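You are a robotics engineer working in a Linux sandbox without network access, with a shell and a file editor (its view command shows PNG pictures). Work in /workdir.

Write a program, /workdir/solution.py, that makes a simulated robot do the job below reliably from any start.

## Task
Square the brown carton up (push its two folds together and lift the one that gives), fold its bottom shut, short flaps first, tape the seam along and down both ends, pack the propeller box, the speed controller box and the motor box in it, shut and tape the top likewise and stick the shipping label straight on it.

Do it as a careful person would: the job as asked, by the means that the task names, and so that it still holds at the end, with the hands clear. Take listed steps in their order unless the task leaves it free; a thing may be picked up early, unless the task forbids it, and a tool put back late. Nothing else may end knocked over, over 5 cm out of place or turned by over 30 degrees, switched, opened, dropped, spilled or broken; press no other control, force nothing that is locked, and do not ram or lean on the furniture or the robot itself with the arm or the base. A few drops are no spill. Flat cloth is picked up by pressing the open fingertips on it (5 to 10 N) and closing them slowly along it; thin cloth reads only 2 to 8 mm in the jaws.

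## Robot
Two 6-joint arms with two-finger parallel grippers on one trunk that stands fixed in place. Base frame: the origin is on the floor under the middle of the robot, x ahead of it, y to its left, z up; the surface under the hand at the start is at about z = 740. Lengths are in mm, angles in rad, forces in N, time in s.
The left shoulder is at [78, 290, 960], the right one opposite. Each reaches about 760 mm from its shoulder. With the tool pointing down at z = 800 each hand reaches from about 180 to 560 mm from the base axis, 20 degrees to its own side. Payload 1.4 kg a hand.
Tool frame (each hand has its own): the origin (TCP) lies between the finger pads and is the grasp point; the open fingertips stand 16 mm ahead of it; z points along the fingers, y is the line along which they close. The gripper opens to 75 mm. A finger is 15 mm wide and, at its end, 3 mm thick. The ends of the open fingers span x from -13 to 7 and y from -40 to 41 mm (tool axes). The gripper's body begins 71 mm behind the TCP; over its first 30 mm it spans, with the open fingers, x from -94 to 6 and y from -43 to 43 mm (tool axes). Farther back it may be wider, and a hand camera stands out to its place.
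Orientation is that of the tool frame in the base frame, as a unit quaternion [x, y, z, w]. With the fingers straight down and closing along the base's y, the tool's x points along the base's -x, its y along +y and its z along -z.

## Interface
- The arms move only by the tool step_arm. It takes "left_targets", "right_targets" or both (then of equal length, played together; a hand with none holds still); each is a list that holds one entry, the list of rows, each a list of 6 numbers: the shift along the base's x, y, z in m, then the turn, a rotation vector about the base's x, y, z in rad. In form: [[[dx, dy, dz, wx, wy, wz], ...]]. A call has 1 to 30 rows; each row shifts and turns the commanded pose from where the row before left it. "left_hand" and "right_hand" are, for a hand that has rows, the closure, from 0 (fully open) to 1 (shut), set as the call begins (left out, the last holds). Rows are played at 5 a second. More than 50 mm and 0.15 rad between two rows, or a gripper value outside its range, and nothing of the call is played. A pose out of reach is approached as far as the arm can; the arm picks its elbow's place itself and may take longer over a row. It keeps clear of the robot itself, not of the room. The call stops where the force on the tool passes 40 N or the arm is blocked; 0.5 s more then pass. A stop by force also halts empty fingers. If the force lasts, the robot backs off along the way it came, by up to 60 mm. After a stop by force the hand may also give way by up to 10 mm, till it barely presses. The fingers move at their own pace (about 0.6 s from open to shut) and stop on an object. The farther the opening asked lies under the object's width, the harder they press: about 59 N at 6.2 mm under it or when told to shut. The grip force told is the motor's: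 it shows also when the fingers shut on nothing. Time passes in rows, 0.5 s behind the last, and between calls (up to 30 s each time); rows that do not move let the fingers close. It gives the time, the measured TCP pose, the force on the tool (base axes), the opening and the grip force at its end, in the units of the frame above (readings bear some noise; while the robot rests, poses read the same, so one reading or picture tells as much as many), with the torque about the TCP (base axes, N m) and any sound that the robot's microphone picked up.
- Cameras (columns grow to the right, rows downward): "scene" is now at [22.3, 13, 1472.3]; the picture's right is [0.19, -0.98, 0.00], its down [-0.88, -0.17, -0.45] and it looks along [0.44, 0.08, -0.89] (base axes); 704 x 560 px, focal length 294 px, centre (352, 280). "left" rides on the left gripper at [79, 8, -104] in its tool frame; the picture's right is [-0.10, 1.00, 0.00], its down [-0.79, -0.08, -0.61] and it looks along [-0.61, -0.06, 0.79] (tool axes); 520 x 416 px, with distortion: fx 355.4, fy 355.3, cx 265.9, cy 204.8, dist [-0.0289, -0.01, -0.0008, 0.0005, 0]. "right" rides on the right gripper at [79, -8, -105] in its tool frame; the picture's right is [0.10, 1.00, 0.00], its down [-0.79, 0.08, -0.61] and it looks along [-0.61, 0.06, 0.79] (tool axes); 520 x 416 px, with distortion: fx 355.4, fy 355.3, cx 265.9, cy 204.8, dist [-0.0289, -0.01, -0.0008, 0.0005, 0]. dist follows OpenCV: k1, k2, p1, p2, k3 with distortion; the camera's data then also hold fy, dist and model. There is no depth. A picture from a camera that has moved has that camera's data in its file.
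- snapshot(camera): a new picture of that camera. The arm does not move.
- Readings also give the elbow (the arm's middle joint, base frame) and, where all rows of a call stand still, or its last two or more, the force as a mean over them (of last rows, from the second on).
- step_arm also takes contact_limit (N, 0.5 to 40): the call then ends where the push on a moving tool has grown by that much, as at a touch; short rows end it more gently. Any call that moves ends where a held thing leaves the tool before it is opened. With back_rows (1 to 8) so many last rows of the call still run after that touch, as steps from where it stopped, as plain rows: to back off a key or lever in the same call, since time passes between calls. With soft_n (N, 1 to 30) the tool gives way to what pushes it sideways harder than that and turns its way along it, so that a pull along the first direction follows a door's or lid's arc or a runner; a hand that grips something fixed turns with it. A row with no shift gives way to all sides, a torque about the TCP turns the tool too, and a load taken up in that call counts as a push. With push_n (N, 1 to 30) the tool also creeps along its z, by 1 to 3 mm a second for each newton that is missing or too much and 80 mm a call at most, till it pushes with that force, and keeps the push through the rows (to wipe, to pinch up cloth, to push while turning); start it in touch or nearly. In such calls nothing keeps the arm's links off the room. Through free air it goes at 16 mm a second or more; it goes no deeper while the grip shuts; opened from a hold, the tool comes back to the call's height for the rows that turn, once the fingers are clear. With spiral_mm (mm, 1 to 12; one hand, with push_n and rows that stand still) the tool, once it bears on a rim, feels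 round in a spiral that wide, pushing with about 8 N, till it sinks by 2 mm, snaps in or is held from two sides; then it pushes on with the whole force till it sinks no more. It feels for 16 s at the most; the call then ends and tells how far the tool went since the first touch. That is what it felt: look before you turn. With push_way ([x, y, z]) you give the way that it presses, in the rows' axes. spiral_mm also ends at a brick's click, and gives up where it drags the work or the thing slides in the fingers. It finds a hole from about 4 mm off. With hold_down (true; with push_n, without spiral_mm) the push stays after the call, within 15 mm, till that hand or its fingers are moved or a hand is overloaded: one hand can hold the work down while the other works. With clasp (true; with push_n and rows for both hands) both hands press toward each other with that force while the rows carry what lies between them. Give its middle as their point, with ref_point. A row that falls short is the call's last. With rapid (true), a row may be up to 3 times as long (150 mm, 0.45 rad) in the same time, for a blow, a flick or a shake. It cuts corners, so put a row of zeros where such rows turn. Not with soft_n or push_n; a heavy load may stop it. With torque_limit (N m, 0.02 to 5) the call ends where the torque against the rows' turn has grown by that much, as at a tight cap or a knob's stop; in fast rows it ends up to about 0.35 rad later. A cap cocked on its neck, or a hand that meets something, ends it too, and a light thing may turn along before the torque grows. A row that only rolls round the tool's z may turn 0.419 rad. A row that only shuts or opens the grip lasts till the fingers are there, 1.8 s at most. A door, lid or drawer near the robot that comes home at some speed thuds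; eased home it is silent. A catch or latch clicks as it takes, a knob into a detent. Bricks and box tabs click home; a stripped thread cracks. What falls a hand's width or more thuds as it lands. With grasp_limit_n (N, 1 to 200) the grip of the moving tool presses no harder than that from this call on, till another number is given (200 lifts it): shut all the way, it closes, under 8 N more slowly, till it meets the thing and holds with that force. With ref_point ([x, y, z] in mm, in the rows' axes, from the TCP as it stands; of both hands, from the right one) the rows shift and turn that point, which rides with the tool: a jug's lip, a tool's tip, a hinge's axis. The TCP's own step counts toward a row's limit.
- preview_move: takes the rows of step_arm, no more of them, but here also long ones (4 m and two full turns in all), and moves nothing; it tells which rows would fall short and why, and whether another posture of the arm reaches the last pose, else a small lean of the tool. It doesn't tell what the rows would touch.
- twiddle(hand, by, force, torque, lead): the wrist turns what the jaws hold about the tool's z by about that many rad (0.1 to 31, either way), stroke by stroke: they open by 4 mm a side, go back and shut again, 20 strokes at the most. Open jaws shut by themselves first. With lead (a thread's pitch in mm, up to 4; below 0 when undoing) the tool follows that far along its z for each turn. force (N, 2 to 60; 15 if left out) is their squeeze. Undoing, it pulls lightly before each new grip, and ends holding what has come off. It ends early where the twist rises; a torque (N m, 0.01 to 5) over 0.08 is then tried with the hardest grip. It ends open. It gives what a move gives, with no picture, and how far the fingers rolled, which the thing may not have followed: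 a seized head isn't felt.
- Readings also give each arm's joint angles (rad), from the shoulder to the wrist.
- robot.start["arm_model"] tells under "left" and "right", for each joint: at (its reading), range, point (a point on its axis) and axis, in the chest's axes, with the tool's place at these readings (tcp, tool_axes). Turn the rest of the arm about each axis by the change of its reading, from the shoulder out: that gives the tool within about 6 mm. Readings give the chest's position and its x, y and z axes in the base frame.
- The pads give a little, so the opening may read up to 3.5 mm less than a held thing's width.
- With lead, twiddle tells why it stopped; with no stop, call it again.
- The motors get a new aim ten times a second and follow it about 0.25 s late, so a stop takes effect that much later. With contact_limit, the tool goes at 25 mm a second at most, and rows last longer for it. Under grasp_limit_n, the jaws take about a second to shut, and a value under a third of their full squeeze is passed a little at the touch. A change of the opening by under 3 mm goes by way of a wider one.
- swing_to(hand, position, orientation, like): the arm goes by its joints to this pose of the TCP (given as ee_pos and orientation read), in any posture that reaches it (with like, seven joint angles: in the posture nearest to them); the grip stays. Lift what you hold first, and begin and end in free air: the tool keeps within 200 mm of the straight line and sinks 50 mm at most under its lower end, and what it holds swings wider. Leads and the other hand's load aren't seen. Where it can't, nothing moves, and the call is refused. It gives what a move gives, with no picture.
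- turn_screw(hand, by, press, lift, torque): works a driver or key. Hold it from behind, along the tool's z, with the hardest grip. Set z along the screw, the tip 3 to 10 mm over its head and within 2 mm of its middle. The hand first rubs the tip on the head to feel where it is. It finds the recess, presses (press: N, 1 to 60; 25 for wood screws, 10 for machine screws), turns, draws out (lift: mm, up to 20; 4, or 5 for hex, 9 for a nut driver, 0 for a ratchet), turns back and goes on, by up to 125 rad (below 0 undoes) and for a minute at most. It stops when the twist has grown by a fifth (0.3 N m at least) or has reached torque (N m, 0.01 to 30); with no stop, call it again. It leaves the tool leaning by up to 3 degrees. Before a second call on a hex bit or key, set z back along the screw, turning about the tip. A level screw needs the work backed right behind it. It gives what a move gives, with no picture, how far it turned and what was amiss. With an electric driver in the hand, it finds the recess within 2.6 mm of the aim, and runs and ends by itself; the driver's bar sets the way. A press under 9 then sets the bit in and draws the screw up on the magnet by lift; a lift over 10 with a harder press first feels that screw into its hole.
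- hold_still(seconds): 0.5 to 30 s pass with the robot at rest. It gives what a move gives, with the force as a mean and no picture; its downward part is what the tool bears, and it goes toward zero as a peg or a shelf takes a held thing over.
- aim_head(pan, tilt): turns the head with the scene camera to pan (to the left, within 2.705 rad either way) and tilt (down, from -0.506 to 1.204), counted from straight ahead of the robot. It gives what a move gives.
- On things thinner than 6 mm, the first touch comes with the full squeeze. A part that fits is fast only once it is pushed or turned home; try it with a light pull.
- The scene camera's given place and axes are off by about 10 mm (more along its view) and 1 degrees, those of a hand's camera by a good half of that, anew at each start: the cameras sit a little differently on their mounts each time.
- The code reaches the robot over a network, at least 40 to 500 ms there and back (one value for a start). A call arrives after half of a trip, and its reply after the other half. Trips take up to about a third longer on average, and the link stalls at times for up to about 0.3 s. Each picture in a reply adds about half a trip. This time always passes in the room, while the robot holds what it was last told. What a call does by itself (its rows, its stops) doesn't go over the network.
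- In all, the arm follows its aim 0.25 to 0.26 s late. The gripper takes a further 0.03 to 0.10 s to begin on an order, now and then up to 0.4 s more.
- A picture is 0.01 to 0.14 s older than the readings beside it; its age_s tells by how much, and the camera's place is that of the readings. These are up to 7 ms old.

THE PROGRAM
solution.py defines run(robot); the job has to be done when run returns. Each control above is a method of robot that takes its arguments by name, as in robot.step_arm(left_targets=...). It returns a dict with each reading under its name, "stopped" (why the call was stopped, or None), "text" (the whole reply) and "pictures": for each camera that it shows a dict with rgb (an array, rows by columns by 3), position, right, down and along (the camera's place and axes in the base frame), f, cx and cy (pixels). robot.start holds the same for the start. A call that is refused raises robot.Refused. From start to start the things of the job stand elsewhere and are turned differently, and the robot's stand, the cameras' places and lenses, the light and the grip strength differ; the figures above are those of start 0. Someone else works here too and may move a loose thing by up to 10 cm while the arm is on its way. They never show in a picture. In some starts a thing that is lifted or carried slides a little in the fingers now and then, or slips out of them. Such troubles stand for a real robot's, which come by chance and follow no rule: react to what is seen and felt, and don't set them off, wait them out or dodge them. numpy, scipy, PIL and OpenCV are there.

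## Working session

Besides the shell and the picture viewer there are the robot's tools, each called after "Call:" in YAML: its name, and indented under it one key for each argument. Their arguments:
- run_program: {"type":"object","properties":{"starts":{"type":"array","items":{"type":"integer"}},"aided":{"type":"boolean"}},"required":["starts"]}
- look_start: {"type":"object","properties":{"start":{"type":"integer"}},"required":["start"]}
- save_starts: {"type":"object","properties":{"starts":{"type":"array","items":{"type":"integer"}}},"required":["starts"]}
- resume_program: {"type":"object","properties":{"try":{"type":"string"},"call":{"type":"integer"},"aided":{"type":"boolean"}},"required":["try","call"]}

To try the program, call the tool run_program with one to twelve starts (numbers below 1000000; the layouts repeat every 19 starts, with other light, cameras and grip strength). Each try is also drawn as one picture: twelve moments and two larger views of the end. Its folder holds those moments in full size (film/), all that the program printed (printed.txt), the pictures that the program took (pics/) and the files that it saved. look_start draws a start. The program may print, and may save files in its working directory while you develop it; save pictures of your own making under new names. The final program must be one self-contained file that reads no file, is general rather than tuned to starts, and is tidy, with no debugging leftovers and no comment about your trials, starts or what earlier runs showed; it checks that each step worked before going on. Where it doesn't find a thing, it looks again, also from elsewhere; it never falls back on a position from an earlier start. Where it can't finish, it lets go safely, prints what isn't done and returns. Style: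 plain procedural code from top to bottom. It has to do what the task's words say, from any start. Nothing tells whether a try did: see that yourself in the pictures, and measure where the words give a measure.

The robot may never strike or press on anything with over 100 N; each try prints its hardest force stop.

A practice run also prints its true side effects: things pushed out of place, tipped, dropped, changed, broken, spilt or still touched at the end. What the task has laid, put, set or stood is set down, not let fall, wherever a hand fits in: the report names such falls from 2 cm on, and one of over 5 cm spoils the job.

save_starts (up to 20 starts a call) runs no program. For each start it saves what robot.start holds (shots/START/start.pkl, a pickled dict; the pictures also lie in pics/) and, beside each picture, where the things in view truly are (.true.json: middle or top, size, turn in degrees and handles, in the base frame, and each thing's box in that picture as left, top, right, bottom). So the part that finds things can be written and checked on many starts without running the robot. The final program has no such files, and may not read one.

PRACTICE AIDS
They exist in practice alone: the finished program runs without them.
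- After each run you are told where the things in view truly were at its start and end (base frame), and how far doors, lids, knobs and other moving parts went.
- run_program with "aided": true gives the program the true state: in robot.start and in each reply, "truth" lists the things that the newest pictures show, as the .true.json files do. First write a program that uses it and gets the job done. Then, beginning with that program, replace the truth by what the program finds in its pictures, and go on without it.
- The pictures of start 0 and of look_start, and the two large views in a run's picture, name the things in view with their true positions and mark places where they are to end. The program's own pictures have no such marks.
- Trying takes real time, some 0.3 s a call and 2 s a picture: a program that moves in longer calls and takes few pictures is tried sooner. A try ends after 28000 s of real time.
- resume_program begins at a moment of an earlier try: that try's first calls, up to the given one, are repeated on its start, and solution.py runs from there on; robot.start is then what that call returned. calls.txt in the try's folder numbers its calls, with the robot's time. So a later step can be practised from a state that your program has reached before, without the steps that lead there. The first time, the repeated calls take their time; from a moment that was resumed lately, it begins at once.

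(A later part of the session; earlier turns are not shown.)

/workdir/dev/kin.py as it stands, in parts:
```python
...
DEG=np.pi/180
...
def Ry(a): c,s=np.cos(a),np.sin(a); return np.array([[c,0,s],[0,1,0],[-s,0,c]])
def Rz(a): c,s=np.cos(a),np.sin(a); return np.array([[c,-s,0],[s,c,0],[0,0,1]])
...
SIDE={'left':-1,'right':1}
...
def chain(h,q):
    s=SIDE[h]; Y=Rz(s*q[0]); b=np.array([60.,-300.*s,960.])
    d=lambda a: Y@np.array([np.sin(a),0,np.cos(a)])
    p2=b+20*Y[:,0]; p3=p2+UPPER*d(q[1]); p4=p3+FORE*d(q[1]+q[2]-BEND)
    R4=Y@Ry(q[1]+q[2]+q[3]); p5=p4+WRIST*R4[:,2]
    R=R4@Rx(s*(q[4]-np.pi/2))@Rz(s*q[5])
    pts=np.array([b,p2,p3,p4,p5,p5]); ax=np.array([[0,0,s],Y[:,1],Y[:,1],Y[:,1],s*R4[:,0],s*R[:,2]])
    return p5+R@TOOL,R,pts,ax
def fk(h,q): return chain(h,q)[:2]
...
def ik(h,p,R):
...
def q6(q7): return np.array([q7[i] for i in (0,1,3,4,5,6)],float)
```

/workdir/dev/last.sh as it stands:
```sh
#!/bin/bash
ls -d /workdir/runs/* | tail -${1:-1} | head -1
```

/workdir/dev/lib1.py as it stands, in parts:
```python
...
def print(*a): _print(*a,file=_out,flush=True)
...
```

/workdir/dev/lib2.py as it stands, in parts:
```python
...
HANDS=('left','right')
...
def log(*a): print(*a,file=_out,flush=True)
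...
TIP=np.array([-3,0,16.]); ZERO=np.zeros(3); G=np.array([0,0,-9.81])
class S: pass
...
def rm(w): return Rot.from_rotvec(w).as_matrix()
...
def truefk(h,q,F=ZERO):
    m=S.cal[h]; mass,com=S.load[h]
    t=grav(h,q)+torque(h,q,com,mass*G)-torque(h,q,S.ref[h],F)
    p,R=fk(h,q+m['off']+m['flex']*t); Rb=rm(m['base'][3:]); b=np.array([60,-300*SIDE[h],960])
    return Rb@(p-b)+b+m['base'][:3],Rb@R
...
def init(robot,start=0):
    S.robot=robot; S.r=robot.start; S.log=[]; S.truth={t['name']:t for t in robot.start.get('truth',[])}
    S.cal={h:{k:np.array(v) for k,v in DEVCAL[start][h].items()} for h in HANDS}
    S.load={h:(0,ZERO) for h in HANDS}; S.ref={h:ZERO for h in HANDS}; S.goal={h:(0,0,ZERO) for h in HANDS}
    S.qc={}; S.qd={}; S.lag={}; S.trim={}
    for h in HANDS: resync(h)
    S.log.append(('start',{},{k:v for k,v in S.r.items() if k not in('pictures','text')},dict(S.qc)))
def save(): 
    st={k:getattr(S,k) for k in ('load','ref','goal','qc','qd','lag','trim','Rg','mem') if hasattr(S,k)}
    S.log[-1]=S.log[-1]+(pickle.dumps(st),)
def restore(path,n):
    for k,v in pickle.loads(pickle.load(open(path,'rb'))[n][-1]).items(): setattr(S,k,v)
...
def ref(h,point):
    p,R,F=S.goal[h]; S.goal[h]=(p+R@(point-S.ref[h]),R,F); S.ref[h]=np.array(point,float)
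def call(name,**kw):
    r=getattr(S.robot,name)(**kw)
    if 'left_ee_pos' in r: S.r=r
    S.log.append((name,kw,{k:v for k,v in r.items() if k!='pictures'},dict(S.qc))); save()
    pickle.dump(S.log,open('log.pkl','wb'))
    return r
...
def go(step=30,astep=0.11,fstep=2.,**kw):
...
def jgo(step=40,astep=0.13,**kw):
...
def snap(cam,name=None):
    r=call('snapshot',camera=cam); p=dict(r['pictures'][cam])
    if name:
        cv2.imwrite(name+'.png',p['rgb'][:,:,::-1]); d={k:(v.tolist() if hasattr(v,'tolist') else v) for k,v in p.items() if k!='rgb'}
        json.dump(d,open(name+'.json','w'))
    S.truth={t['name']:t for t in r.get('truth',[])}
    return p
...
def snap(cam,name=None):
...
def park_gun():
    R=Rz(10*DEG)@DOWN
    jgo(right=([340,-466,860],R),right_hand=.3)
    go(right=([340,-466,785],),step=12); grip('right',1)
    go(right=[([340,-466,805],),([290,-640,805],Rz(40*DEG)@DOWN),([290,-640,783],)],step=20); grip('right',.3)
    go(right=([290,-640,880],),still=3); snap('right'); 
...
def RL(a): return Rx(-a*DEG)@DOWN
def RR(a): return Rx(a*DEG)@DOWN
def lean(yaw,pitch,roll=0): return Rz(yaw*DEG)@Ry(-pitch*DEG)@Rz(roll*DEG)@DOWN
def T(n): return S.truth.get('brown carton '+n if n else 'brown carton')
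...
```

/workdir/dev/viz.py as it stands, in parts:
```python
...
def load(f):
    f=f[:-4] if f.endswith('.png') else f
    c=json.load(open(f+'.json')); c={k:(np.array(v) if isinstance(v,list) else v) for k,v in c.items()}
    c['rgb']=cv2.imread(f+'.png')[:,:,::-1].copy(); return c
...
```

View /tmp/m.png

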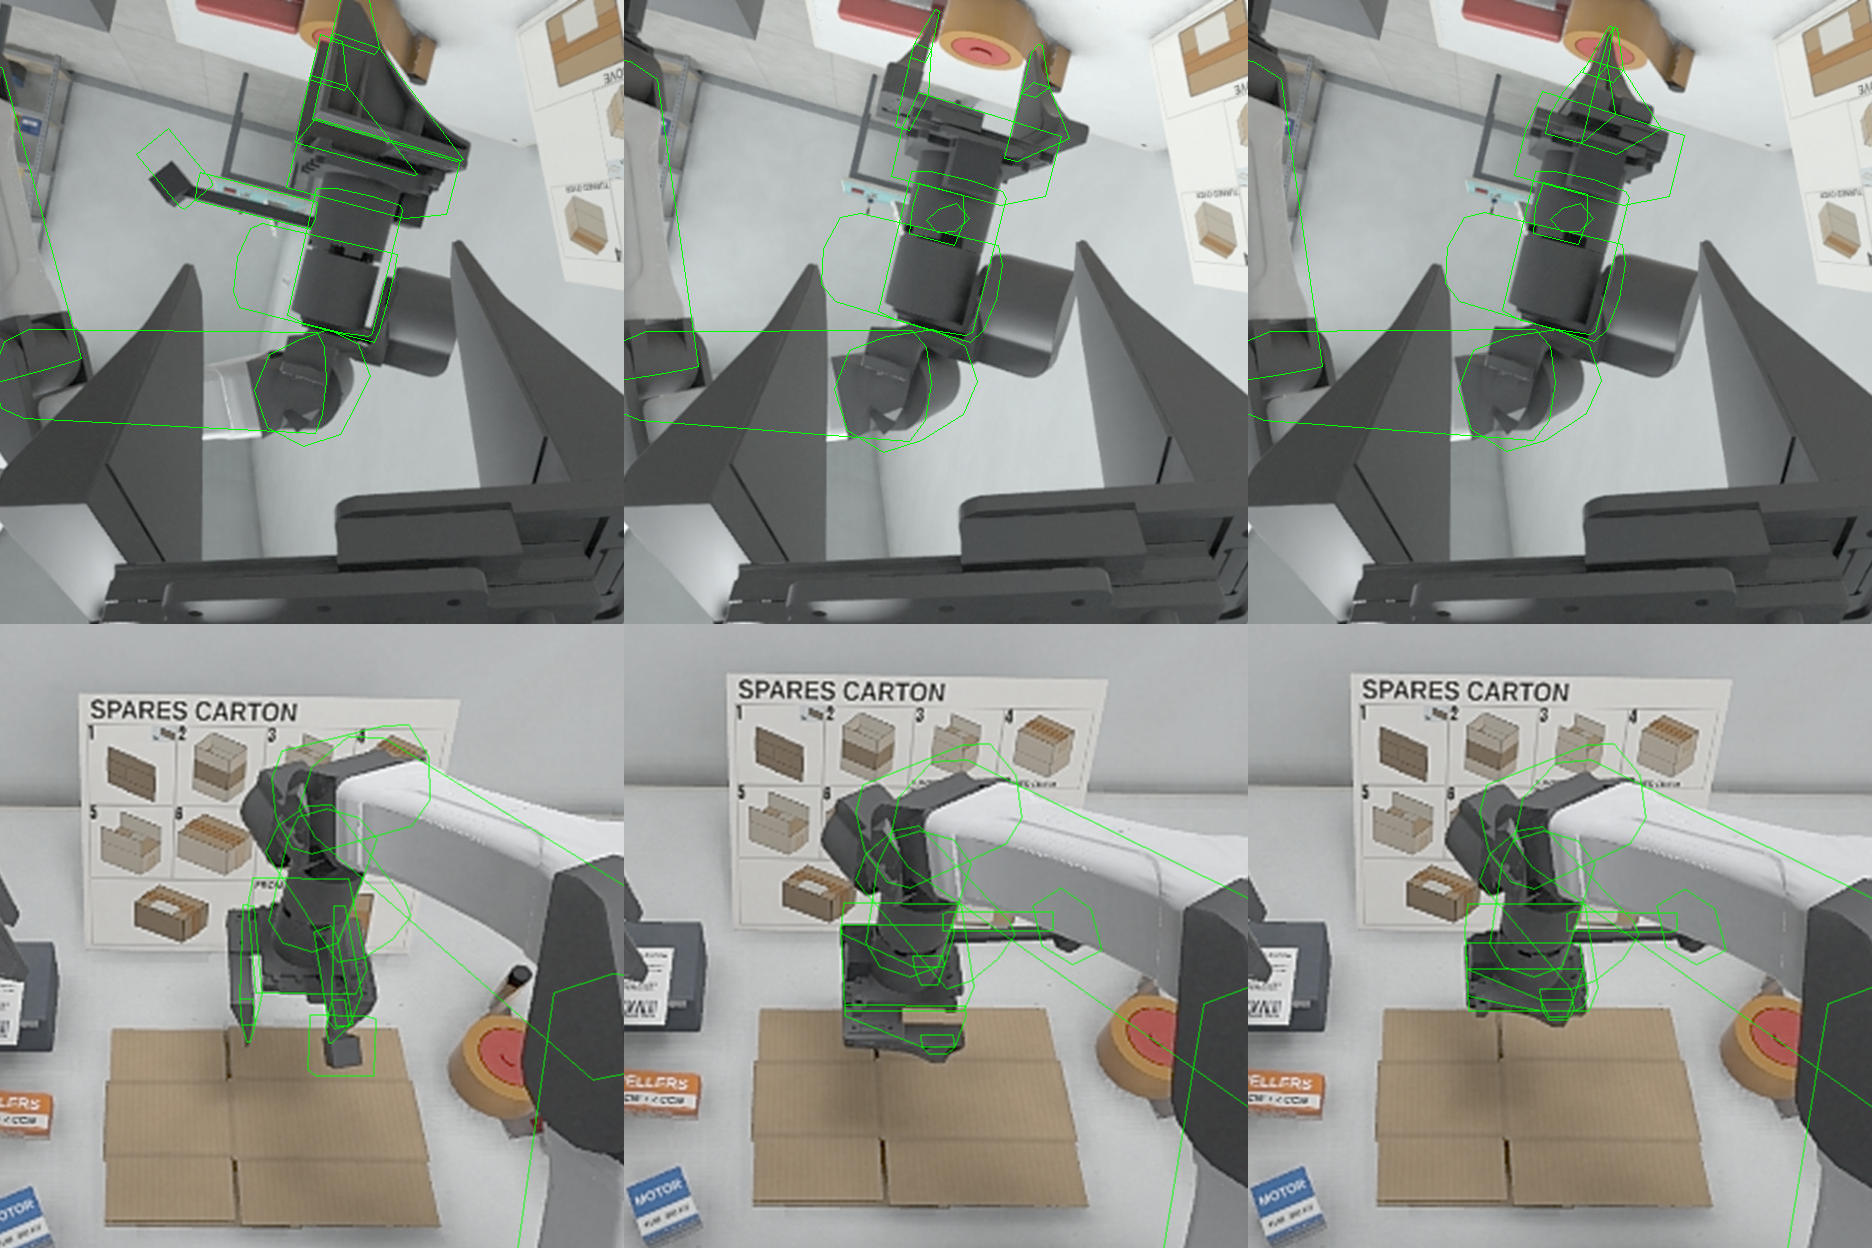

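```bash
cd /workdir; cat > dev/shape.py <<'E'
def box8(x,y,z): return np.array([[a,b,c] for a in x for b in y for c in z],float)
def tube(a,b,r,n=8):
    a,b=np.array(a,float),np.array(b,float); d=(b-a)/np.linalg.norm(b-a); u=np.cross(d,[.1,.2,1] if abs(d[2])<.9 else [1,0,0]); u/=np.linalg.norm(u)
    t=np.arange(n)*2*np.pi/n; c=r*(np.cos(t)[:,None]*u+np.sin(t)[:,None]*np.cross(d,u)); return np.vstack([a+c,b+c])
def hand_parts(h,w):
    """convex parts of the hand in the tool frame"""
    P={}; cy=-8*SIDE[h]
    for s in (1,-1):
        o=w/2
        P['tip%+d'%s]=np.vstack([box8((-8,7),(s*o,s*(o+3)),(16,)),box8((-20,7),(s*o,s*(o+10)),(-15,))])
        P['fin%+d'%s]=np.vstack([box8((-20,7),(s*o,s*(o+10)),(-15,)),box8((-55,7),(s*o,s*(o+25)),(-50,))])
        P['root%+d'%s]=np.vstack([box8((-55,7),(s*o,s*(o+25)),(-50,)),box8((-94,7),(s*o,s*(o+25)),(-66,))])
    P['rail']=box8((-94,6),(-43,43),(-66,-95))
    P['motor']=tube((-44,0,-95),(-44,0,-195),30)
    P['cam']=np.array([79,cy,-104])+box8((-11,11),(-11,11),(-24,0))@Ry(-37.5*DEG).T
    P['stalk']=tube((-15,cy,-126),(75,cy,-126),6,4)
    return P
def arm_parts(h,q,w):
    p,R,pts,ax=chain(h,q); P={k:p+v@R.T for k,v in hand_parts(h,w).items()}; a=-ax[4]*SIDE[h]
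    P['wrist']=tube(pts[4]+30*a,pts[4]+85*a,33); P['j4']=tube(pts[3]-35*ax[3],pts[3]+35*ax[3],33)
    P['fore']=tube(pts[2],pts[3],32); P['upper']=tube(pts[1],pts[2],42)
    return P
def cloud(V,gap=9):
    n=len(V); out=[V]
    if n==16 and np.allclose(V[8:]-V[:8],V[8]-V[0]): E=[(i,i+8) for i in range(8)]+[(i,j) for k in (0,8) for i in range(k,k+8) for j in range(k,i) if (i-j)in(1,4,7)]
    else: E=[(i,j) for i in range(n) for j in range(i)]
    for i,j in E:
        m=int(np.linalg.norm(V[i]-V[j])/gap)
        if m: out.append(V[i]+(V[j]-V[i])*((np.arange(m)+1)/(m+1))[:,None])
    return np.unique(np.vstack(out).round(0),axis=0)
_hc={}
def arm_clouds(h,q,w):
    key=(h,int(w))
    if key not in _hc: _hc[key]={k:cloud(v) for k,v in hand_parts(*key).items()}
    p,R=fk(h,q); C={k:p+v@R.T for k,v in _hc[key].items()}
    for k,v in arm_parts(h,q,w).items():
        if k not in C: C[k]=cloud(v,18)
    return C
def sdf(P,slab):
    o=slab[0]; A=np.array([slab[4]-o,slab[2]-o,slab[1]-o]); L=np.linalg.norm(A,axis=1); d=np.abs((P-o)@(A/L[:,None]).T-L/2)-L/2
    return np.linalg.norm(np.maximum(d,0),axis=1)+np.minimum(d.max(1),0)
CUBE=np.array([[x,y,z] for x in (0,1) for y in (0,1) for z in (0,1)],float)
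def slab(o,a,b,c): return np.array(o,float)+CUBE@np.array([a,b,c],float)
def block(c,size,yaw): return np.array(c,float)+((CUBE-.5)*size)@Rz(yaw*DEG).T
WALLS=('front','right','back','left'); CARD=3.6; FLAP=71.6
PARTS=[w+' wall' for w in WALLS]+[w+' '+e+' flap' for e in ('bottom','top') for w in WALLS]
def carton(p,R,wall=90,flaps=np.zeros(8)):
    """slabs; p is the middle of the tube, R's columns: left->right, bottom->top, front->back"""
    e=140*np.array([np.cos(wall*DEG),0,np.sin(wall*DEG)]); A=np.array([-105.,0,0])-e/2; B=A+[210,0,0]; Y=np.array([0,1.,0]); out=[]; fl=[]
    for k,(a,b) in enumerate(((A,B),(B,B+e),(B+e,A+e),(A+e,A))):
        d=(b-a)/np.linalg.norm(b-a); n=np.cross(Y,d); H=44 if k%2 else 48
        out.append(slab(a-H*Y,b-a,2*H*Y,CARD*n))
        for j,s in enumerate((-1,1)):
            t=flaps[4*j+k]*DEG; u=s*Y*np.cos(t)-n*np.sin(t); w=n*np.cos(t)+s*Y*np.sin(t)
            fl.append(slab(a+3*d+s*H*Y+CARD/2*(n-w),b-a-6*d,u*FLAP,CARD*w))
    return np.array(out+fl[0::2]+fl[1::2])@R.T+p
E
cat >> dev/lib2.py <<'E'
from scipy.optimize import least_squares
DRY=False
LYING=Rz(-90*DEG)
def believe(p=None,R=None,wall=None,flaps=None):
    m=S.mem
    if p is not None: m['p']=np.array(p,float)
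    if R is not None: m['R']=R
    if wall is not None: m['wall']=wall
    if flaps is not None:
        for k,v in flaps.items(): m['flaps'][k]=v
def see(name=None,cams=('scene',)):
    m=S.mem; tt={}
    if DRY: return
    for c in cams: snap(c,name and name+(c[0] if c!='scene' else '')); tt.update(S.truth)
    S.truth=tt; idx=[]; cs=[]
    for i,n in enumerate(PARTS):
        t=T('' if i==0 else n)
        if t:
            idx.append(i); cs.append(t['centre'])
            if i>3: m['flaps'][i-4]=t['now']
            elif i: m['wall']=180-t['now'] if i==2 else t['now']
    def res(x): return np.r_[(carton(m['p']+x[:3],rm(x[3:]/100)@m['R'],m['wall'],m['flaps']).mean(1)[idx]-cs).ravel(),x*.01]
    x=least_squares(res,np.zeros(6)).x; r=np.abs(res(x)[:-6]).max(initial=0); m['p']=m['p']+x[:3]; m['R']=rm(x[3:]/100)@m['R']; R=m['R']
    log('    C:',m['p'],'yaw %.1f'%(np.arctan2(R[0,0],-R[1,0])/DEG),'up',(np.arcsin(np.clip(R[2],-1,1))/DEG),'wall',m['wall'],'flaps',' '.join('%.0f%s'%(f,'' if i+4 in idx else '?') for i,f in enumerate(m['flaps'])),'res %.1f'%r)
    save()
def begin(robot,path=None,n=0):
    S.mem={'p':np.array([365,-150,746.]),'R':LYING,'wall':2,'flaps':np.zeros(8)}; init(robot)
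    if path: restore('/workdir/runs/%s_start0/log.pkl'%path,n)
E
cat > dev/dry.py <<'E'
# dry run of solution.py with an ideal arm; prints reach and clearance problems
import sys,pickle,os,numpy as np,json
from scipy.spatial import cKDTree
os.makedirs('/tmp/dry',exist_ok=True); os.chdir('/tmp/dry')
g={}; exec(open('/workdir/solution.py').read(),g); g['DRY']=True; globals().update({k:v for k,v in g.items() if k[:2]!='__'})
st=pickle.load(open('/workdir/shots/0/start.pkl','rb'))
truth=json.load(open('/workdir/shots/0/pics/000_scene.true.json'))['things']
OBS={t['name']:block(t['centre'],t['size'],t['yaw']) for t in truth if 'size' in t and 'brown' not in t['name'] and 'shipping' not in t['name'] and 'leaf' not in t['name']}
OBS['leaflet']=slab([603,-360,740],[193,0,265],[0,420,0],[-.8,0,.6])+0; OBS['plate']=block([30,0,885],[266,820,16],0); OBS['table']=block([530,-125,720],[700,1290,40],0)
truth=truth+[{'name':'red tape gun','centre':[318,-595,769],'yaw':40}]
class Robot:
    Refused=Exception
    def __init__(s):
        s.start=st; s.r=dict(st); s.r['stopped']=None; s.r['truth']=truth; s.P={h:fk(h,q6(st[h+'_joint angles'])) for h in SIDE}; s.n=0
    def step_arm(s,**k):
        s.n+=1; t=s.r['time']
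        for h in SIDE:
            if h+'_hand' in k: s.r[h+'_width']=75*(1-k[h+'_hand'])
            for row in k.get(h+'_targets',[[]])[0]:
                row=np.array(row); p,R=s.P[h]; s.P[h]=(p+row[:3]*1000,Rot.from_rotvec(row[3:]).as_matrix()@R)
                if np.linalg.norm(row[:3])>.05 or np.linalg.norm(row[3:])>.15: print('ROW TOO LONG')
            q=ik(h,*s.P[h])[0]; s.r[h+'_joint angles']=[q[0],q[1],0,*q[2:]]
        s.r['time']+=.2*max(len(k.get(h+'_targets',[[]])[0]) for h in SIDE)+1
        return dict(s.r)
    def __getattr__(s,n): return lambda **k: dict(s.r)
play0=g['play']; last={}
def play1(paths,**kw):
    n=max(len(v) for v in paths.values()); bad={}
    for i in sorted({*range(0,n,3),n-1}):
        C={}
        for h in SIDE:
            q=paths[h][min(i,len(paths[h])-1)][0] if h in paths else S.qd[h]; w=75*(1-kw[h+'_hand']) if h+'_hand' in kw else S.r[h+'_width']
            p0,R0=fk(h,q); p1,R1=truefk(h,q); C[h]={k:(v-p0)@R0@R1.T+p1 for k,v in arm_clouds(h,q,w).items()}
            if h not in paths: continue
            O=dict(OBS); m=S.mem
            if i==n-1: O.update(zip(PARTS,carton(m['p'],m['R'],m['wall'],m['flaps'])))
            for o,sl in O.items():
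                for k,v in C[h].items():
                    if k[:3]=='tip' and (o=='table' or o in PARTS): continue
                    d=sdf(v,sl).min()
                    if d<(3 if o in PARTS or k[:3]=='fin' else 10): bad[h[0],o]=min(bad.get((h[0],o),(99,)),(round(d),k))
        a,b=[np.vstack(list(C[h].values())) for h in SIDE]; d=cKDTree(a).query(b,distance_upper_bound=30)[0].min()
        if d<20: bad['arms']=min(bad.get('arms',99),round(d))
    if bad and bad!=last.get(0): print('call',len(S.log),bad)
    last[0]=bad
    return play0(paths,**kw)
g['play']=play1; r=Robot()
if len(sys.argv)>1:
    L=pickle.load(open('/workdir/runs/%s_start0/log.pkl'%sys.argv[1],'rb')); n=int(sys.argv[2]); qc=pickle.loads(L[n][-1])['qc']; r.P={h:fk(h,qc[h]) for h in SIDE}
    for e in L[:n+1]: r.r.update({k:v for k,v in e[2].items() if 'width' in k or 'joint' in k})
    r.start=dict(r.r)
try: g['run'](r)
finally:
    L=open('out.txt').read().split('\n')
    for i,l in enumerate(L):
        if '!!' in l: print(l,'|',L[i+1][:60])
    print('time',round(r.r['time']))
E
cat > dev/mk.sh <<'E'
#!/bin/bash
# mk.sh exp.py [run n]
cd /workdir; cat dev/kin.py dev/devcal.py dev/shape.py dev/lib2.py $1 > solution.py; python3 dev/dry.py $2 $3; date
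E
cat > dev/e11.py <<'E'
def run(robot):
    begin(robot); call('aim_head',pan=-0.35,tilt=1.1)
    park_gun()
    for h in HANDS: ref(h,TIP)
    jgo(left=([355,45,800],lean(0,10)),right=([365,-345,800],lean(0,0)),left_hand=1,right_hand=1)
    go(left=([355,45,744],),right=([365,-345,743],),step=7,still=2)
    go(left=([355,28,744],None,[0,-2,0]),right=([365,-328,743],None,[0,2,0]),step=4,still=3)
    believe(p=[425,-215,746])
    go(left=([415,-37,744],lean(0,20),[.3,-2.3,0]),right=([425,-393,743],None,[.3,1.7,0]),step=8,still=3)
    go(left=([415,-25,745],),right=([425,-405,745],)); go(left=([410,-20,800],),right=([425,-410,800],))
    see('a0'); c,R=S.mem['p'],S.mem['R']; X=R[:,0]; Yw=R@LYING.T; A=c-175*X; A[2]=743.7; up=np.array([0,0,1.]); base=A-3.7*up
    ref('left',TIP+[0,3,0]); ref('right',TIP-[0,6,0])
    jgo(left=(base-12*X+30*up,Yw@RL(45)),right=(base+366*X+30*up,Yw@RR(45)),left_hand=1,right_hand=1-6/75)
    go(left=(base-12*X,),right=(base+366*X,),step=5)
    L=base-4*X
    go(left=(L,None,2*X-up),right=(base+358*X,None,-2*X-up),step=3,still=3); snap('left','l0'); snap('right','r0')
    go(left=(L,None,7*X-4*up),right=(None,None,-7*X-2*up),still=2); see(); snap('left','l1'); snap('right','r1')
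    ref('right',TIP+[0,6,0])
    def C(t): return A+(210+140*np.cos(t*DEG))*X+140*np.sin(t*DEG)*up
    def to(t,F,**kw):
        d=A-C(t); d/=np.linalg.norm(d); believe(p=(A+C(t))/2,wall=t)
        go(left=(L,None,-F*(d@X)*X-4*up),right=(C(t),None,F*d),step=6,**kw)
    to(2,8); to(9,8)
    for F in (8,10,12,14,16,18):
        to(9,F,still=3); see()
        if S.mem['wall']>5: break
    else: return
    for t,F in ((14,12),(20,9),(30,7),(60,6),(90,5),(110,5)):
        to(t,F,still=2); see('a%d'%t)
    believe(p=(A+C(90))/2,wall=90)
    go(right=(C(110),)); go(right=(C(110)+70*X+50*up,),step=8); go(left=(L-30*X+30*up,),step=8,still=3); see('b0')
    go(left=(L-60*X+120*up,),right=(C(110)+120*X+80*up,),still=3); see('b1')
E
dev/mk.sh dev/e11.py
```

```text
call 16 {('l', 'label feeder'): (4, 'motor')}
call 17 {('l', 'label feeder'): (6, 'motor')}
call 20 {('l', 'label feeder'): (10, 'motor')}
call 31 {('l', 'label feeder'): (10, 'motor'), ('l', 'left wall'): (-1, 'rail'), ('l', 'left top flap'): (-1, 'rail')}
call 32 {('r', 'back wall'): (-1, 'fin-1')}
call 34 {('l', 'label feeder'): (-2, 'rail')}
call 35 {('l', 'label feeder'): (8, 'rail')}
   !! unreachable right -0.11 [-21.2  43.1  61.1  94.3  48.9 -29.4] |  35    75  l [425.  24. 860.] e [ 2.4 -0.9 12.5] [-1.1 -1.2 
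time 75
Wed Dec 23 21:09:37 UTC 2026
```

```bash
cd /workdir; python3 - <<'E'
s=open('dev/e11.py').read()
s=s.replace("[425,-215,746]","[425,-230,746]").replace("[415,-37,744]","[415,-52,744]").replace("[425,-393,743]","[425,-408,743]").replace("[415,-25,745]","[415,-40,745]").replace("[425,-405,745]","[425,-420,745]").replace("[410,-20,800]","[410,-35,800]").replace("[425,-410,800]","[425,-425,800]")
s=s.replace("Yw@RL(45)","Yw@Rz(15*DEG)@RL(48)").replace("        if S.mem['wall']>5","        if S.mem['wall']>5 or DRY")
s=s.replace("go(left=(L-60*X+120*up,),right=(C(110)+120*X+80*up,)","go(left=(L-40*X+120*up,),right=(C(110)+90*X+60*up,lean(60,30,-60))")
s=s.replace("go(left=(L-30*X+30*up,),step=8","go(left=(L-15*X+50*up,),step=8")
open('dev/e11.py','w').write(s)
E
dev/mk.sh dev/e11.py
```

```text
call 15 {('l', 'label feeder'): (4, 'rail')}
call 17 {('l', 'label feeder'): (7, 'rail')}
call 31 {('l', 'left wall'): (-2, 'rail')}
call 32 {('r', 'back wall'): (-1, 'fin-1')}
call 34 {('l', 'label feeder'): (3, 'rail')}
time 76
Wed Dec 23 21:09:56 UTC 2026
```

Call:
run_program:
  starts: [0]
  aided: true

```text
start 0: the program ran to its end; ended at 89 s after 46 calls; force stops 0; side effects: none; picture: runs/022_start0/film.png
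truly, at the start (base frame, mm): brown carton middle [365.0, -80.0, 742.0], turned -90.0 degrees; propeller box middle [365.0, 155.0, 754.0], turned -93.0 degrees; brown carton inside top [323.0, -80.0, 813.0], turned -90.0 degrees; speed controller box middle [222.0, 278.0, 753.0], turned 2.0 degrees; motor box middle [237.0, 108.0, 761.0], turned -65.0 degrees; shipping label middle [468.0, 150.0, 815.0], turned -90.0 degrees; brown carton left bottom flap middle [285.0, -45.0, 748.0], turned to 0.0 degrees (shut 90.0, open 0.0); brown carton left wall middle [365.0, -45.0, 748.0], turned to 2.0 degrees (shut 90.0, open 0.0); brown carton front bottom flap middle [281.0, -80.0, 742.0], turned to 0.0 degrees (shut 90.0, open 0.0); brown carton left top flap middle [445.0, -45.0, 748.0], turned to 0.0 degrees (shut 90.0, open 0.0); brown carton front top flap middle [449.0, -80.0, 742.0], turned to 0.0 degrees (shut 90.0, open 0.0); brown carton back bottom flap middle [281.0, -220.0, 751.0], turned to 0.0 degrees (shut 90.0, open 0.0); brown carton back wall middle [365.0, -220.0, 751.0], turned to 178.0 degrees (shut 90.0, open 0.0); brown carton back top flap middle [449.0, -220.0, 751.0], turned to 0.0 degrees (shut 90.0, open 0.0); label feeder middle [501.0, 150.0, 777.0], turned -90.0 degrees; carton leaflet middle [699.0, -150.0, 873.0], turned -90.0 degrees
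truly, at the end (base frame, mm): brown carton middle [420.0, -163.0, 742.0], turned -90.0 degrees; propeller box middle [365.0, 155.0, 754.0], turned -93.0 degrees; speed controller box middle [222.0, 278.0, 753.0], turned 2.0 degrees; motor box middle [237.0, 108.0, 761.0], turned -65.0 degrees; shipping label middle [468.0, 150.0, 815.0], turned -90.0 degrees; brown carton left wall middle [420.0, -89.0, 806.0], turned to 62.2 degrees (shut 90.0, open 0.0); brown carton back wall middle [420.0, -229.0, 869.0], turned to 117.8 degrees (shut 90.0, open 0.0); brown carton left bottom flap middle [340.0, -89.0, 806.0], turned to 0.0 degrees (shut 90.0, open 0.0); brown carton left top flap middle [500.0, -90.0, 806.0], turned to 0.0 degrees (shut 90.0, open 0.0); brown carton right wall middle [419.0, -303.0, 805.0], turned to 62.2 degrees (shut 90.0, open 0.0); brown carton back bottom flap middle [336.0, -228.0, 869.0], turned to 0.0 degrees (shut 90.0, open 0.0); brown carton back top flap middle [503.0, -229.0, 869.0], turned to 0.0 degrees (shut 90.0, open 0.0); brown carton right bottom flap middle [340.0, -302.0, 805.0], turned to -0.0 degrees (shut 90.0, open 0.0); brown carton right top flap middle [499.0, -303.0, 805.0], turned to -0.0 degrees (shut 90.0, open 0.0); label feeder middle [501.0, 150.0, 777.0], turned -90.0 degrees; brown carton front bottom flap middle [336.0, -163.0, 742.0], turned to 0.2 degrees (shut 90.0, open 0.0)
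truly, parts that move: brown carton left bottom flap turns from 90 (shut) to 0 (open) degrees: 0 at the start, 0 to 0 on the way, 0 at the end; brown carton left wall turns from 90 (shut) to 0 (open) degrees: 2 at the start, 2 to 114.5 on the way, 62.2 at the end; brown carton front bottom flap turns from 90 (shut) to 0 (open) degrees: 0 at the start, 0 to 0.2 on the way, 0.2 at the end; brown carton left top flap turns from 90 (shut) to 0 (open) degrees: 0 at the start, 0 to 0 on the way, 0 at the end; brown carton front top flap turns from 90 (shut) to 0 (open) degrees: 0 at the start, 0 to 0 on the way, 0 at the end; brown carton back bottom flap turns from 90 (shut) to 0 (open) degrees: 0 at the start, 0 to 0 on the way, 0 at the end; brown carton back wall turns from 90 (shut) to 0 (open) degrees: 178 at the start, 65.5 to 178 on the way, 117.8 at the end; brown carton back top flap turns from 90 (shut) to 0 (open) degrees: 0 at the start, 0 to 0 on the way, 0 at the end
```

```bash
cd /workdir; cat $(dev/last.sh)/out.txt | cut -c1-150 | tail -n +7
```

```text
  9    23  l [355.  45. 800.] e [-1.2  1.4 -4.5] [0.3 0.1 0.4] push [-0.2  0.3  2.3] w0 
  9    23  r [ 365. -345.  800.] e [-1.4  0.6 -3.4] [-0.1  0.2  0.2] push [-0.1 -0.3  2.1] w0 
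 10    26  l [355.  45. 744.] e [ 0.3  0.2 -0.2] [-0.1 -0.3  0.4] push [-0.2  0.2  0.4] w0 
 10    26  r [ 365. -345.  743.] e [-0.4  0.9 -1.4] [-0.1  0.1 -0.4] push [-0.1 -0.3  0.9] w0 
 11    29  l [355.  28. 744.] e [ 5.1 -1.3  4.8] [-0.6 -0.8  0.6] push [-0.6 -2.5 -2.1] w0 
 11    29  r [ 365. -328.  743.] e [-0.5  0.7 -2.6] [ 0.5  0.  -0.6] push [-0.   2.4  2. ] w0 
 12    33  l [415. -52. 744.] e [ 1.5 -1.2  5.7] [-0.6 -0.2  0.5] push [ 0.4 -2.7 -1.7] w0 
 12    33  r [ 425. -408.  743.] e [2.4 2.4 0.5] [ 1.3 -0.3  0.7] push [ 0.4  1.6 -0.2] w0 
 13    34  l [415. -40. 745.] e [ 3.3 -9.1  1.9] [-1.3 -1.4 -0.4] push [-0.1  1.5  0.2] w0 
 13    34  r [ 425. -420.  745.] e [-2.6 -1.8  0.8] [-0.1  0.5  0.1] push [ 0.5  0.5 -0.2] w0 
 14    36  l [410. -35. 800.] e [ 0.5 -0.6  0.9] [ 0.  -0.  -0.2] push [ 0.1 -0.1 -0.3] w0 
 14    36  r [ 425. -425.  800.] e [ 1.9 -3.1  2.7] [-0.4 -0.3  0.5] push [ 0.1  0.4 -1.1] w0 
    C: [ 422.7 -229.   746.3] yaw 0.8 up [ 0. -0. 90.] wall 2.0 flaps 0 -0 0 0 0 -0 0 0 res 0.5
 16    40  l [420. -42. 770.] e [-4.1  3.  -7.7] [0.9 1.1 0.3] push [0.1 0.1 1. ] w0 
 16    40  r [ 425. -420.  770.] e [-0.3 -1.6  0.7] [-0.1 -0.2 -0. ] push [-0.   0.7 -0.6] w6 
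 17    42  l [420. -42. 740.] e [ 1.9 -1.   2.6] [-0.2  0.   0.2] push [ 0.1 -0.2 -0.3] w0 
 17    42  r [ 425. -420.  740.] e [ 3.7 -3.4  1. ] [-0.2 -1.2  0.1] push [-0.4  0.9 -1. ] w6 
 18    44  l [420. -50. 740.] e [ 0.1 -2.   2.7] [-0.5  0.  -0.2] push [ 0.2 -1.9 -1.4] w0 
 18    44  r [ 425. -412.  740.] e [ 0.5 -0.4  0. ] [ 0.6 -0.  -0.9] push [-0.3  3.1 -2.3] w6 
 21    47  l [420. -50. 740.] e [ 0.  -2.6  2.6] [-0.4 -0.1 -0.2] push [ 0.1 -6.4 -3.9] w0 
 21    47  r [ 425. -412.  740.] e [ 0.7  0.  -0.7] [ 0.2  0.  -0.5] push [-0.3  7.4 -2.3] w6 
    C: [ 422.6 -231.   746.1] yaw 0.8 up [-0.1  0.  89.9] wall 2.0 flaps 0 -0 0 0 0 -0 0? 0 res 0.8
 25    51  l [420. -50. 740.] e [ 0.7 -3.   3.1] [-0.5 -0.1 -0.1] push [ 0.1 -7.3 -3.9] w0 
 25    51  r [ 425. -404.  749.] e [ 0.7 -0.3 -1.1] [-0.  -0.  -0.4] push [-0.4  8.3 -0.1] w6 
 26    53  l [420. -50. 740.] e [ 0.7 -3.   3.1] [-0.5 -0.1 -0.1] push [ 0.1 -7.3 -3.9] w0 
 26    53  r [ 425. -402.  766.] e [-0.3 -1.2 -7.2] [ 0.   0.  -0.5] push [-0.3  8.7  0. ] w6 
 27    55  l [420. -50. 740.] e [ 0.7 -3.   3.1] [-0.5 -0.1 -0.1] push [ 0.1 -7.3 -3.9] w0 
 27    55  r [ 425. -402.  766.] e [-1.  -0.8 -6.6] [ 0.2  0.2 -0.5] push [-0.2  8.7 -0.1] w5 
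    C: [ 422.  -230.5  752. ] yaw 0.6 up [ 0.5 -0.  89.5] wall 6.0 flaps 0 -0 0 0 0 -0 0? 0 res 0.4
 29    57  l [420. -50. 740.] e [ 1.1 -3.6  3.4] [-0.5 -0.2 -0. ] push [  0.  -10.9  -3.6] w0 
 29    57  r [ 425. -400.  778.] e [-2.7 -0.6 -4.4] [ 0.1  0.6 -0.3] push [ 0.  12.6 -0.9] w5 
    C: [ 420.7 -229.4  759.3] yaw 0.2 up [-0.  0. 90.] wall 12.8 flaps 0 -0 0 0 0? -0 0 0 res 0.6
 31    60  l [420. -50. 740.] e [ 0.2 -3.4  2.5] [-0.5 -0.1 -0.2] push [ 0.1 -8.  -3.7] w0 
 31    60  r [ 425. -396.  792.] e [-3.4 -1.5 -7.3] [ 0.3  0.8 -0.3] push [ 0.2 10.1 -1.1] w6 
    C: [ 420.5 -227.9  764.5] yaw 0.3 up [ 0.  -0.1 89.9] wall 17.4 flaps 0 -0 0 0 0? -0 0 0 res 0.6
 33    63  l [420. -50. 740.] e [ 0.5 -3.5  3.1] [-0.6 -0.  -0.2] push [ 0.2 -6.2 -4. ] w0 
 33    63  r [ 425. -385.  814.] e [-4.1 -1.4 -4. ] [ 0.3  1.  -0.2] push [ 0.4  8.  -1.8] w6 
    C: [ 420.2 -222.8  777. ] yaw 0.2 up [-0.2  0.  89.8] wall 28.3 flaps 0 -0 0 0 0? -0 0 0 res 0.6
 35    68  l [420. -50. 740.] e [ 0.2 -2.8  1.6] [-0.4  0.2 -0. ] push [ 0.1 -4.8 -3.8] w0 
 35    68  r [ 424. -334.  865.] e [-3.9  5.8  3.2] [ 1.9  2.2 -1. ] push [ 0.4  5.2 -3.7] w6 
    C: [ 420.4 -193.4  806. ] yaw 0.2 up [-0.1 -0.1 89.9] wall 63.1 flaps 0 -0 0 0 0? -0 0 0 res 0.4
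 37    72  l [420. -50. 740.] e [ 0.9 -2.1  1.6] [-0.4  0.1  0. ] push [ 0.1 -3.9 -4.1] w0 
 37    72  r [ 423. -264.  884.] e [-2.5  8.8  0.7] [ 2.5  1.5 -0.5] push [-0.2  2.4 -3.1] w6 
    C: [ 420.4 -157.1  814.3] yaw 0.2 up [-0.5 -0.  89.5] wall 94.5 flaps 0 -0 0 0 0? -0 0 0 res 0.6
 39    76  l [420. -50. 740.] e [ 0.6 -1.9  1.4] [-0.4  0.2  0. ] push [ 0.2 -3.7 -4.1] w0 
 39    76  r [ 422. -216.  875.] e [-2.5  7.3 -1.5] [2.1 1.2 0. ] push [-0.2  2.1 -3. ] w6 
    C: [ 420.4 -134.2  809.1] yaw 0.2 up [-0.8  0.  89.2] wall 114.5 flaps 0 -0 0 0 0? -0 0 0 res 0.7
 41    79  r [ 422. -216.  875.] e [-0.8  3.2 -0.2] [ 1.2  0.4 -0.3] push [-0.4 -0.5 -0.5] w6 
 42    82  r [ 423. -286.  925.] e [-1.8 -1.3  0.9] [-0.  -0.3  0.3] push [ 0.2  0.7 -0.5] w6 
 43    85  l [420. -35. 790.] e [-5.8  0.8 -6.4] [ 0.6  1.  -0.6] push [0.5 0.4 0.9] w0 
    C: [ 419.7 -196.   805.5] yaw -0.2 up [ 0.1 -0.  89.9] wall 62.2 flaps 0 -0 0 0 0? -0 0 0 res 0.5
 45    88  l [420. -10. 860.] e [-1.  -1.  -0.8] [ 0.4 -0.  -0.6] push [0.4 0.4 0.7] w0 
 45    88  r [ 424. -306.  935.] e [ 1.3 -2.4 -2.5] [-0.1  0.1 -0.6] push [-0.2  0.8 -0.3] w6 
    C: [ 419.7 -196.   805.5] yaw -0.2 up [ 0.1 -0.  89.9] wall 62.2 flaps 0 -0 0 0 0? -0 0 0 res 0.5
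```

```bash
cd /workdir
cat > dev/e13.py <<'E'
def run(robot):
    begin(robot,'022',40); X=S.mem['R'][:,0]; up=np.array([0,0,1.]); A=S.mem['p']-105*X-70*(np.cos(114.5*DEG)*X+np.sin(114.5*DEG)*up); L=S.goal['left'][0]
    def C(t,r=140): return A+(210+r*np.cos(t*DEG))*X+r*np.sin(t*DEG)*up
    def to(t,F,r=140,**kw):
        believe(p=(A+C(t))/2,wall=t); go(right=(C(t,r),None,F*(-np.sin(22*DEG)*X-np.cos(22*DEG)*up)),step=8,**kw)
    to(110,6); go(left=(L,)); go(left=(L-40*X+[-60,0,100],)); go(left=(L-150*X+[-100,0,200],)); see()
    for top,wait in ((110,25),(130,1),(130,1),(150,1)):
        for t in range(110,top+1,10): to(t,6 if t<125 else 4.5,quiet=t<top)
        call('hold_still',seconds=wait); see('t%d'%top)
        for t,F in ((top,3),(top-15,2),(top-30,1),(top-45,0.5)):
            to(t,F,still=2); see()
        to(top-50,0,150,still=2); see()
        for t in range(top-50,110,10): to(t,min(6,(t-top+55)/5),quiet=True)
E
dev/mk.sh dev/e13.py 022 40
```

```text
call 2 {('l', 'label feeder'): (10, 'rail'), ('l', 'left wall'): (1, 'rail')}
call 3 {('l', 'label feeder'): (2, 'rail')}
time 97
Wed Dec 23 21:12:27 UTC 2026
```

Call:
resume_program:
  try: "022_start0"
  call: 40
  aided: true

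```text
start 0: the program ran to its end; ended at 223 s after 77 calls; force stops 0; side effects: none; picture: runs/023_start0/film.png
truly, at the start (base frame, mm): brown carton middle [365.0, -80.0, 742.0], turned -90.0 degrees; propeller box middle [365.0, 155.0, 754.0], turned -93.0 degrees; brown carton inside top [323.0, -80.0, 813.0], turned -90.0 degrees; speed controller box middle [222.0, 278.0, 753.0], turned 2.0 degrees; motor box middle [237.0, 108.0, 761.0], turned -65.0 degrees; shipping label middle [468.0, 150.0, 815.0], turned -90.0 degrees; brown carton left bottom flap middle [285.0, -45.0, 748.0], turned to 0.0 degrees (shut 90.0, open 0.0); brown carton left wall middle [365.0, -45.0, 748.0], turned to 2.0 degrees (shut 90.0, open 0.0); brown carton front bottom flap middle [281.0, -80.0, 742.0], turned to 0.0 degrees (shut 90.0, open 0.0); brown carton left top flap middle [445.0, -45.0, 748.0], turned to 0.0 degrees (shut 90.0, open 0.0); brown carton front top flap middle [449.0, -80.0, 742.0], turned to 0.0 degrees (shut 90.0, open 0.0); brown carton back bottom flap middle [281.0, -220.0, 751.0], turned to 0.0 degrees (shut 90.0, open 0.0); brown carton back wall middle [365.0, -220.0, 751.0], turned to 178.0 degrees (shut 90.0, open 0.0); brown carton back top flap middle [449.0, -220.0, 751.0], turned to 0.0 degrees (shut 90.0, open 0.0); label feeder middle [501.0, 150.0, 777.0], turned -90.0 degrees; carton leaflet middle [699.0, -150.0, 873.0], turned -90.0 degrees
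truly, at the end (base frame, mm): brown carton middle [418.0, -34.0, 742.0], turned -90.0 degrees; propeller box middle [365.0, 155.0, 754.0], turned -93.0 degrees; brown carton inside top [376.0, -34.0, 813.0], turned -90.0 degrees; speed controller box middle [222.0, 278.0, 753.0], turned 2.0 degrees; motor box middle [237.0, 108.0, 761.0], turned -65.0 degrees; shipping label middle [468.0, 150.0, 815.0], turned -90.0 degrees; brown carton right wall middle [420.0, -170.0, 806.0], turned to 65.2 degrees (shut 90.0, open 0.0); brown carton right bottom flap middle [340.0, -171.0, 806.0], turned to -0.0 degrees (shut 90.0, open 0.0); brown carton right top flap middle [500.0, -169.0, 806.0], turned to -0.0 degrees (shut 90.0, open 0.0); brown carton back wall middle [419.0, -92.0, 873.0], turned to 114.8 degrees (shut 90.0, open 0.0); brown carton left bottom flap middle [338.0, 43.0, 808.0], turned to 0.1 degrees (shut 90.0, open 0.0); brown carton back bottom flap middle [335.0, -93.0, 873.0], turned to 0.0 degrees (shut 90.0, open 0.0); brown carton back top flap middle [503.0, -92.0, 873.0], turned to 0.0 degrees (shut 90.0, open 0.0); brown carton left wall middle [418.0, 44.0, 808.0], turned to 65.2 degrees (shut 90.0, open 0.0); brown carton left top flap middle [498.0, 44.0, 808.0], turned to 0.0 degrees (shut 90.0, open 0.0); brown carton front bottom flap middle [335.0, -35.0, 742.0], turned to 0.0 degrees (shut 90.0, open 0.0)
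truly, parts that move: brown carton left bottom flap turns from 90 (shut) to 0 (open) degrees: 0 at the start, 0 to 0.1 on the way, 0.1 at the end; brown carton left wall turns from 90 (shut) to 0 (open) degrees: 2 at the start, 2 to 114.5 on the way, 65.2 at the end; brown carton front bottom flap turns from 90 (shut) to 0 (open) degrees: 0 at the start, 0 to 0 on the way, 0 at the end; brown carton left top flap turns from 90 (shut) to 0 (open) degrees: 0 at the start, 0 to 0 on the way, 0 at the end; brown carton front top flap turns from 90 (shut) to 0 (open) degrees: 0 at the start, 0 to 0 on the way, 0 at the end; brown carton back bottom flap turns from 90 (shut) to 0 (open) degrees: 0 at the start, 0 to 0 on the way, 0 at the end; brown carton back wall turns from 90 (shut) to 0 (open) degrees: 178 at the start, 65.5 to 178 on the way, 114.8 at the end; brown carton back top flap turns from 90 (shut) to 0 (open) degrees: 0 at the start, 0 to 0 on the way, 0 at the end
```

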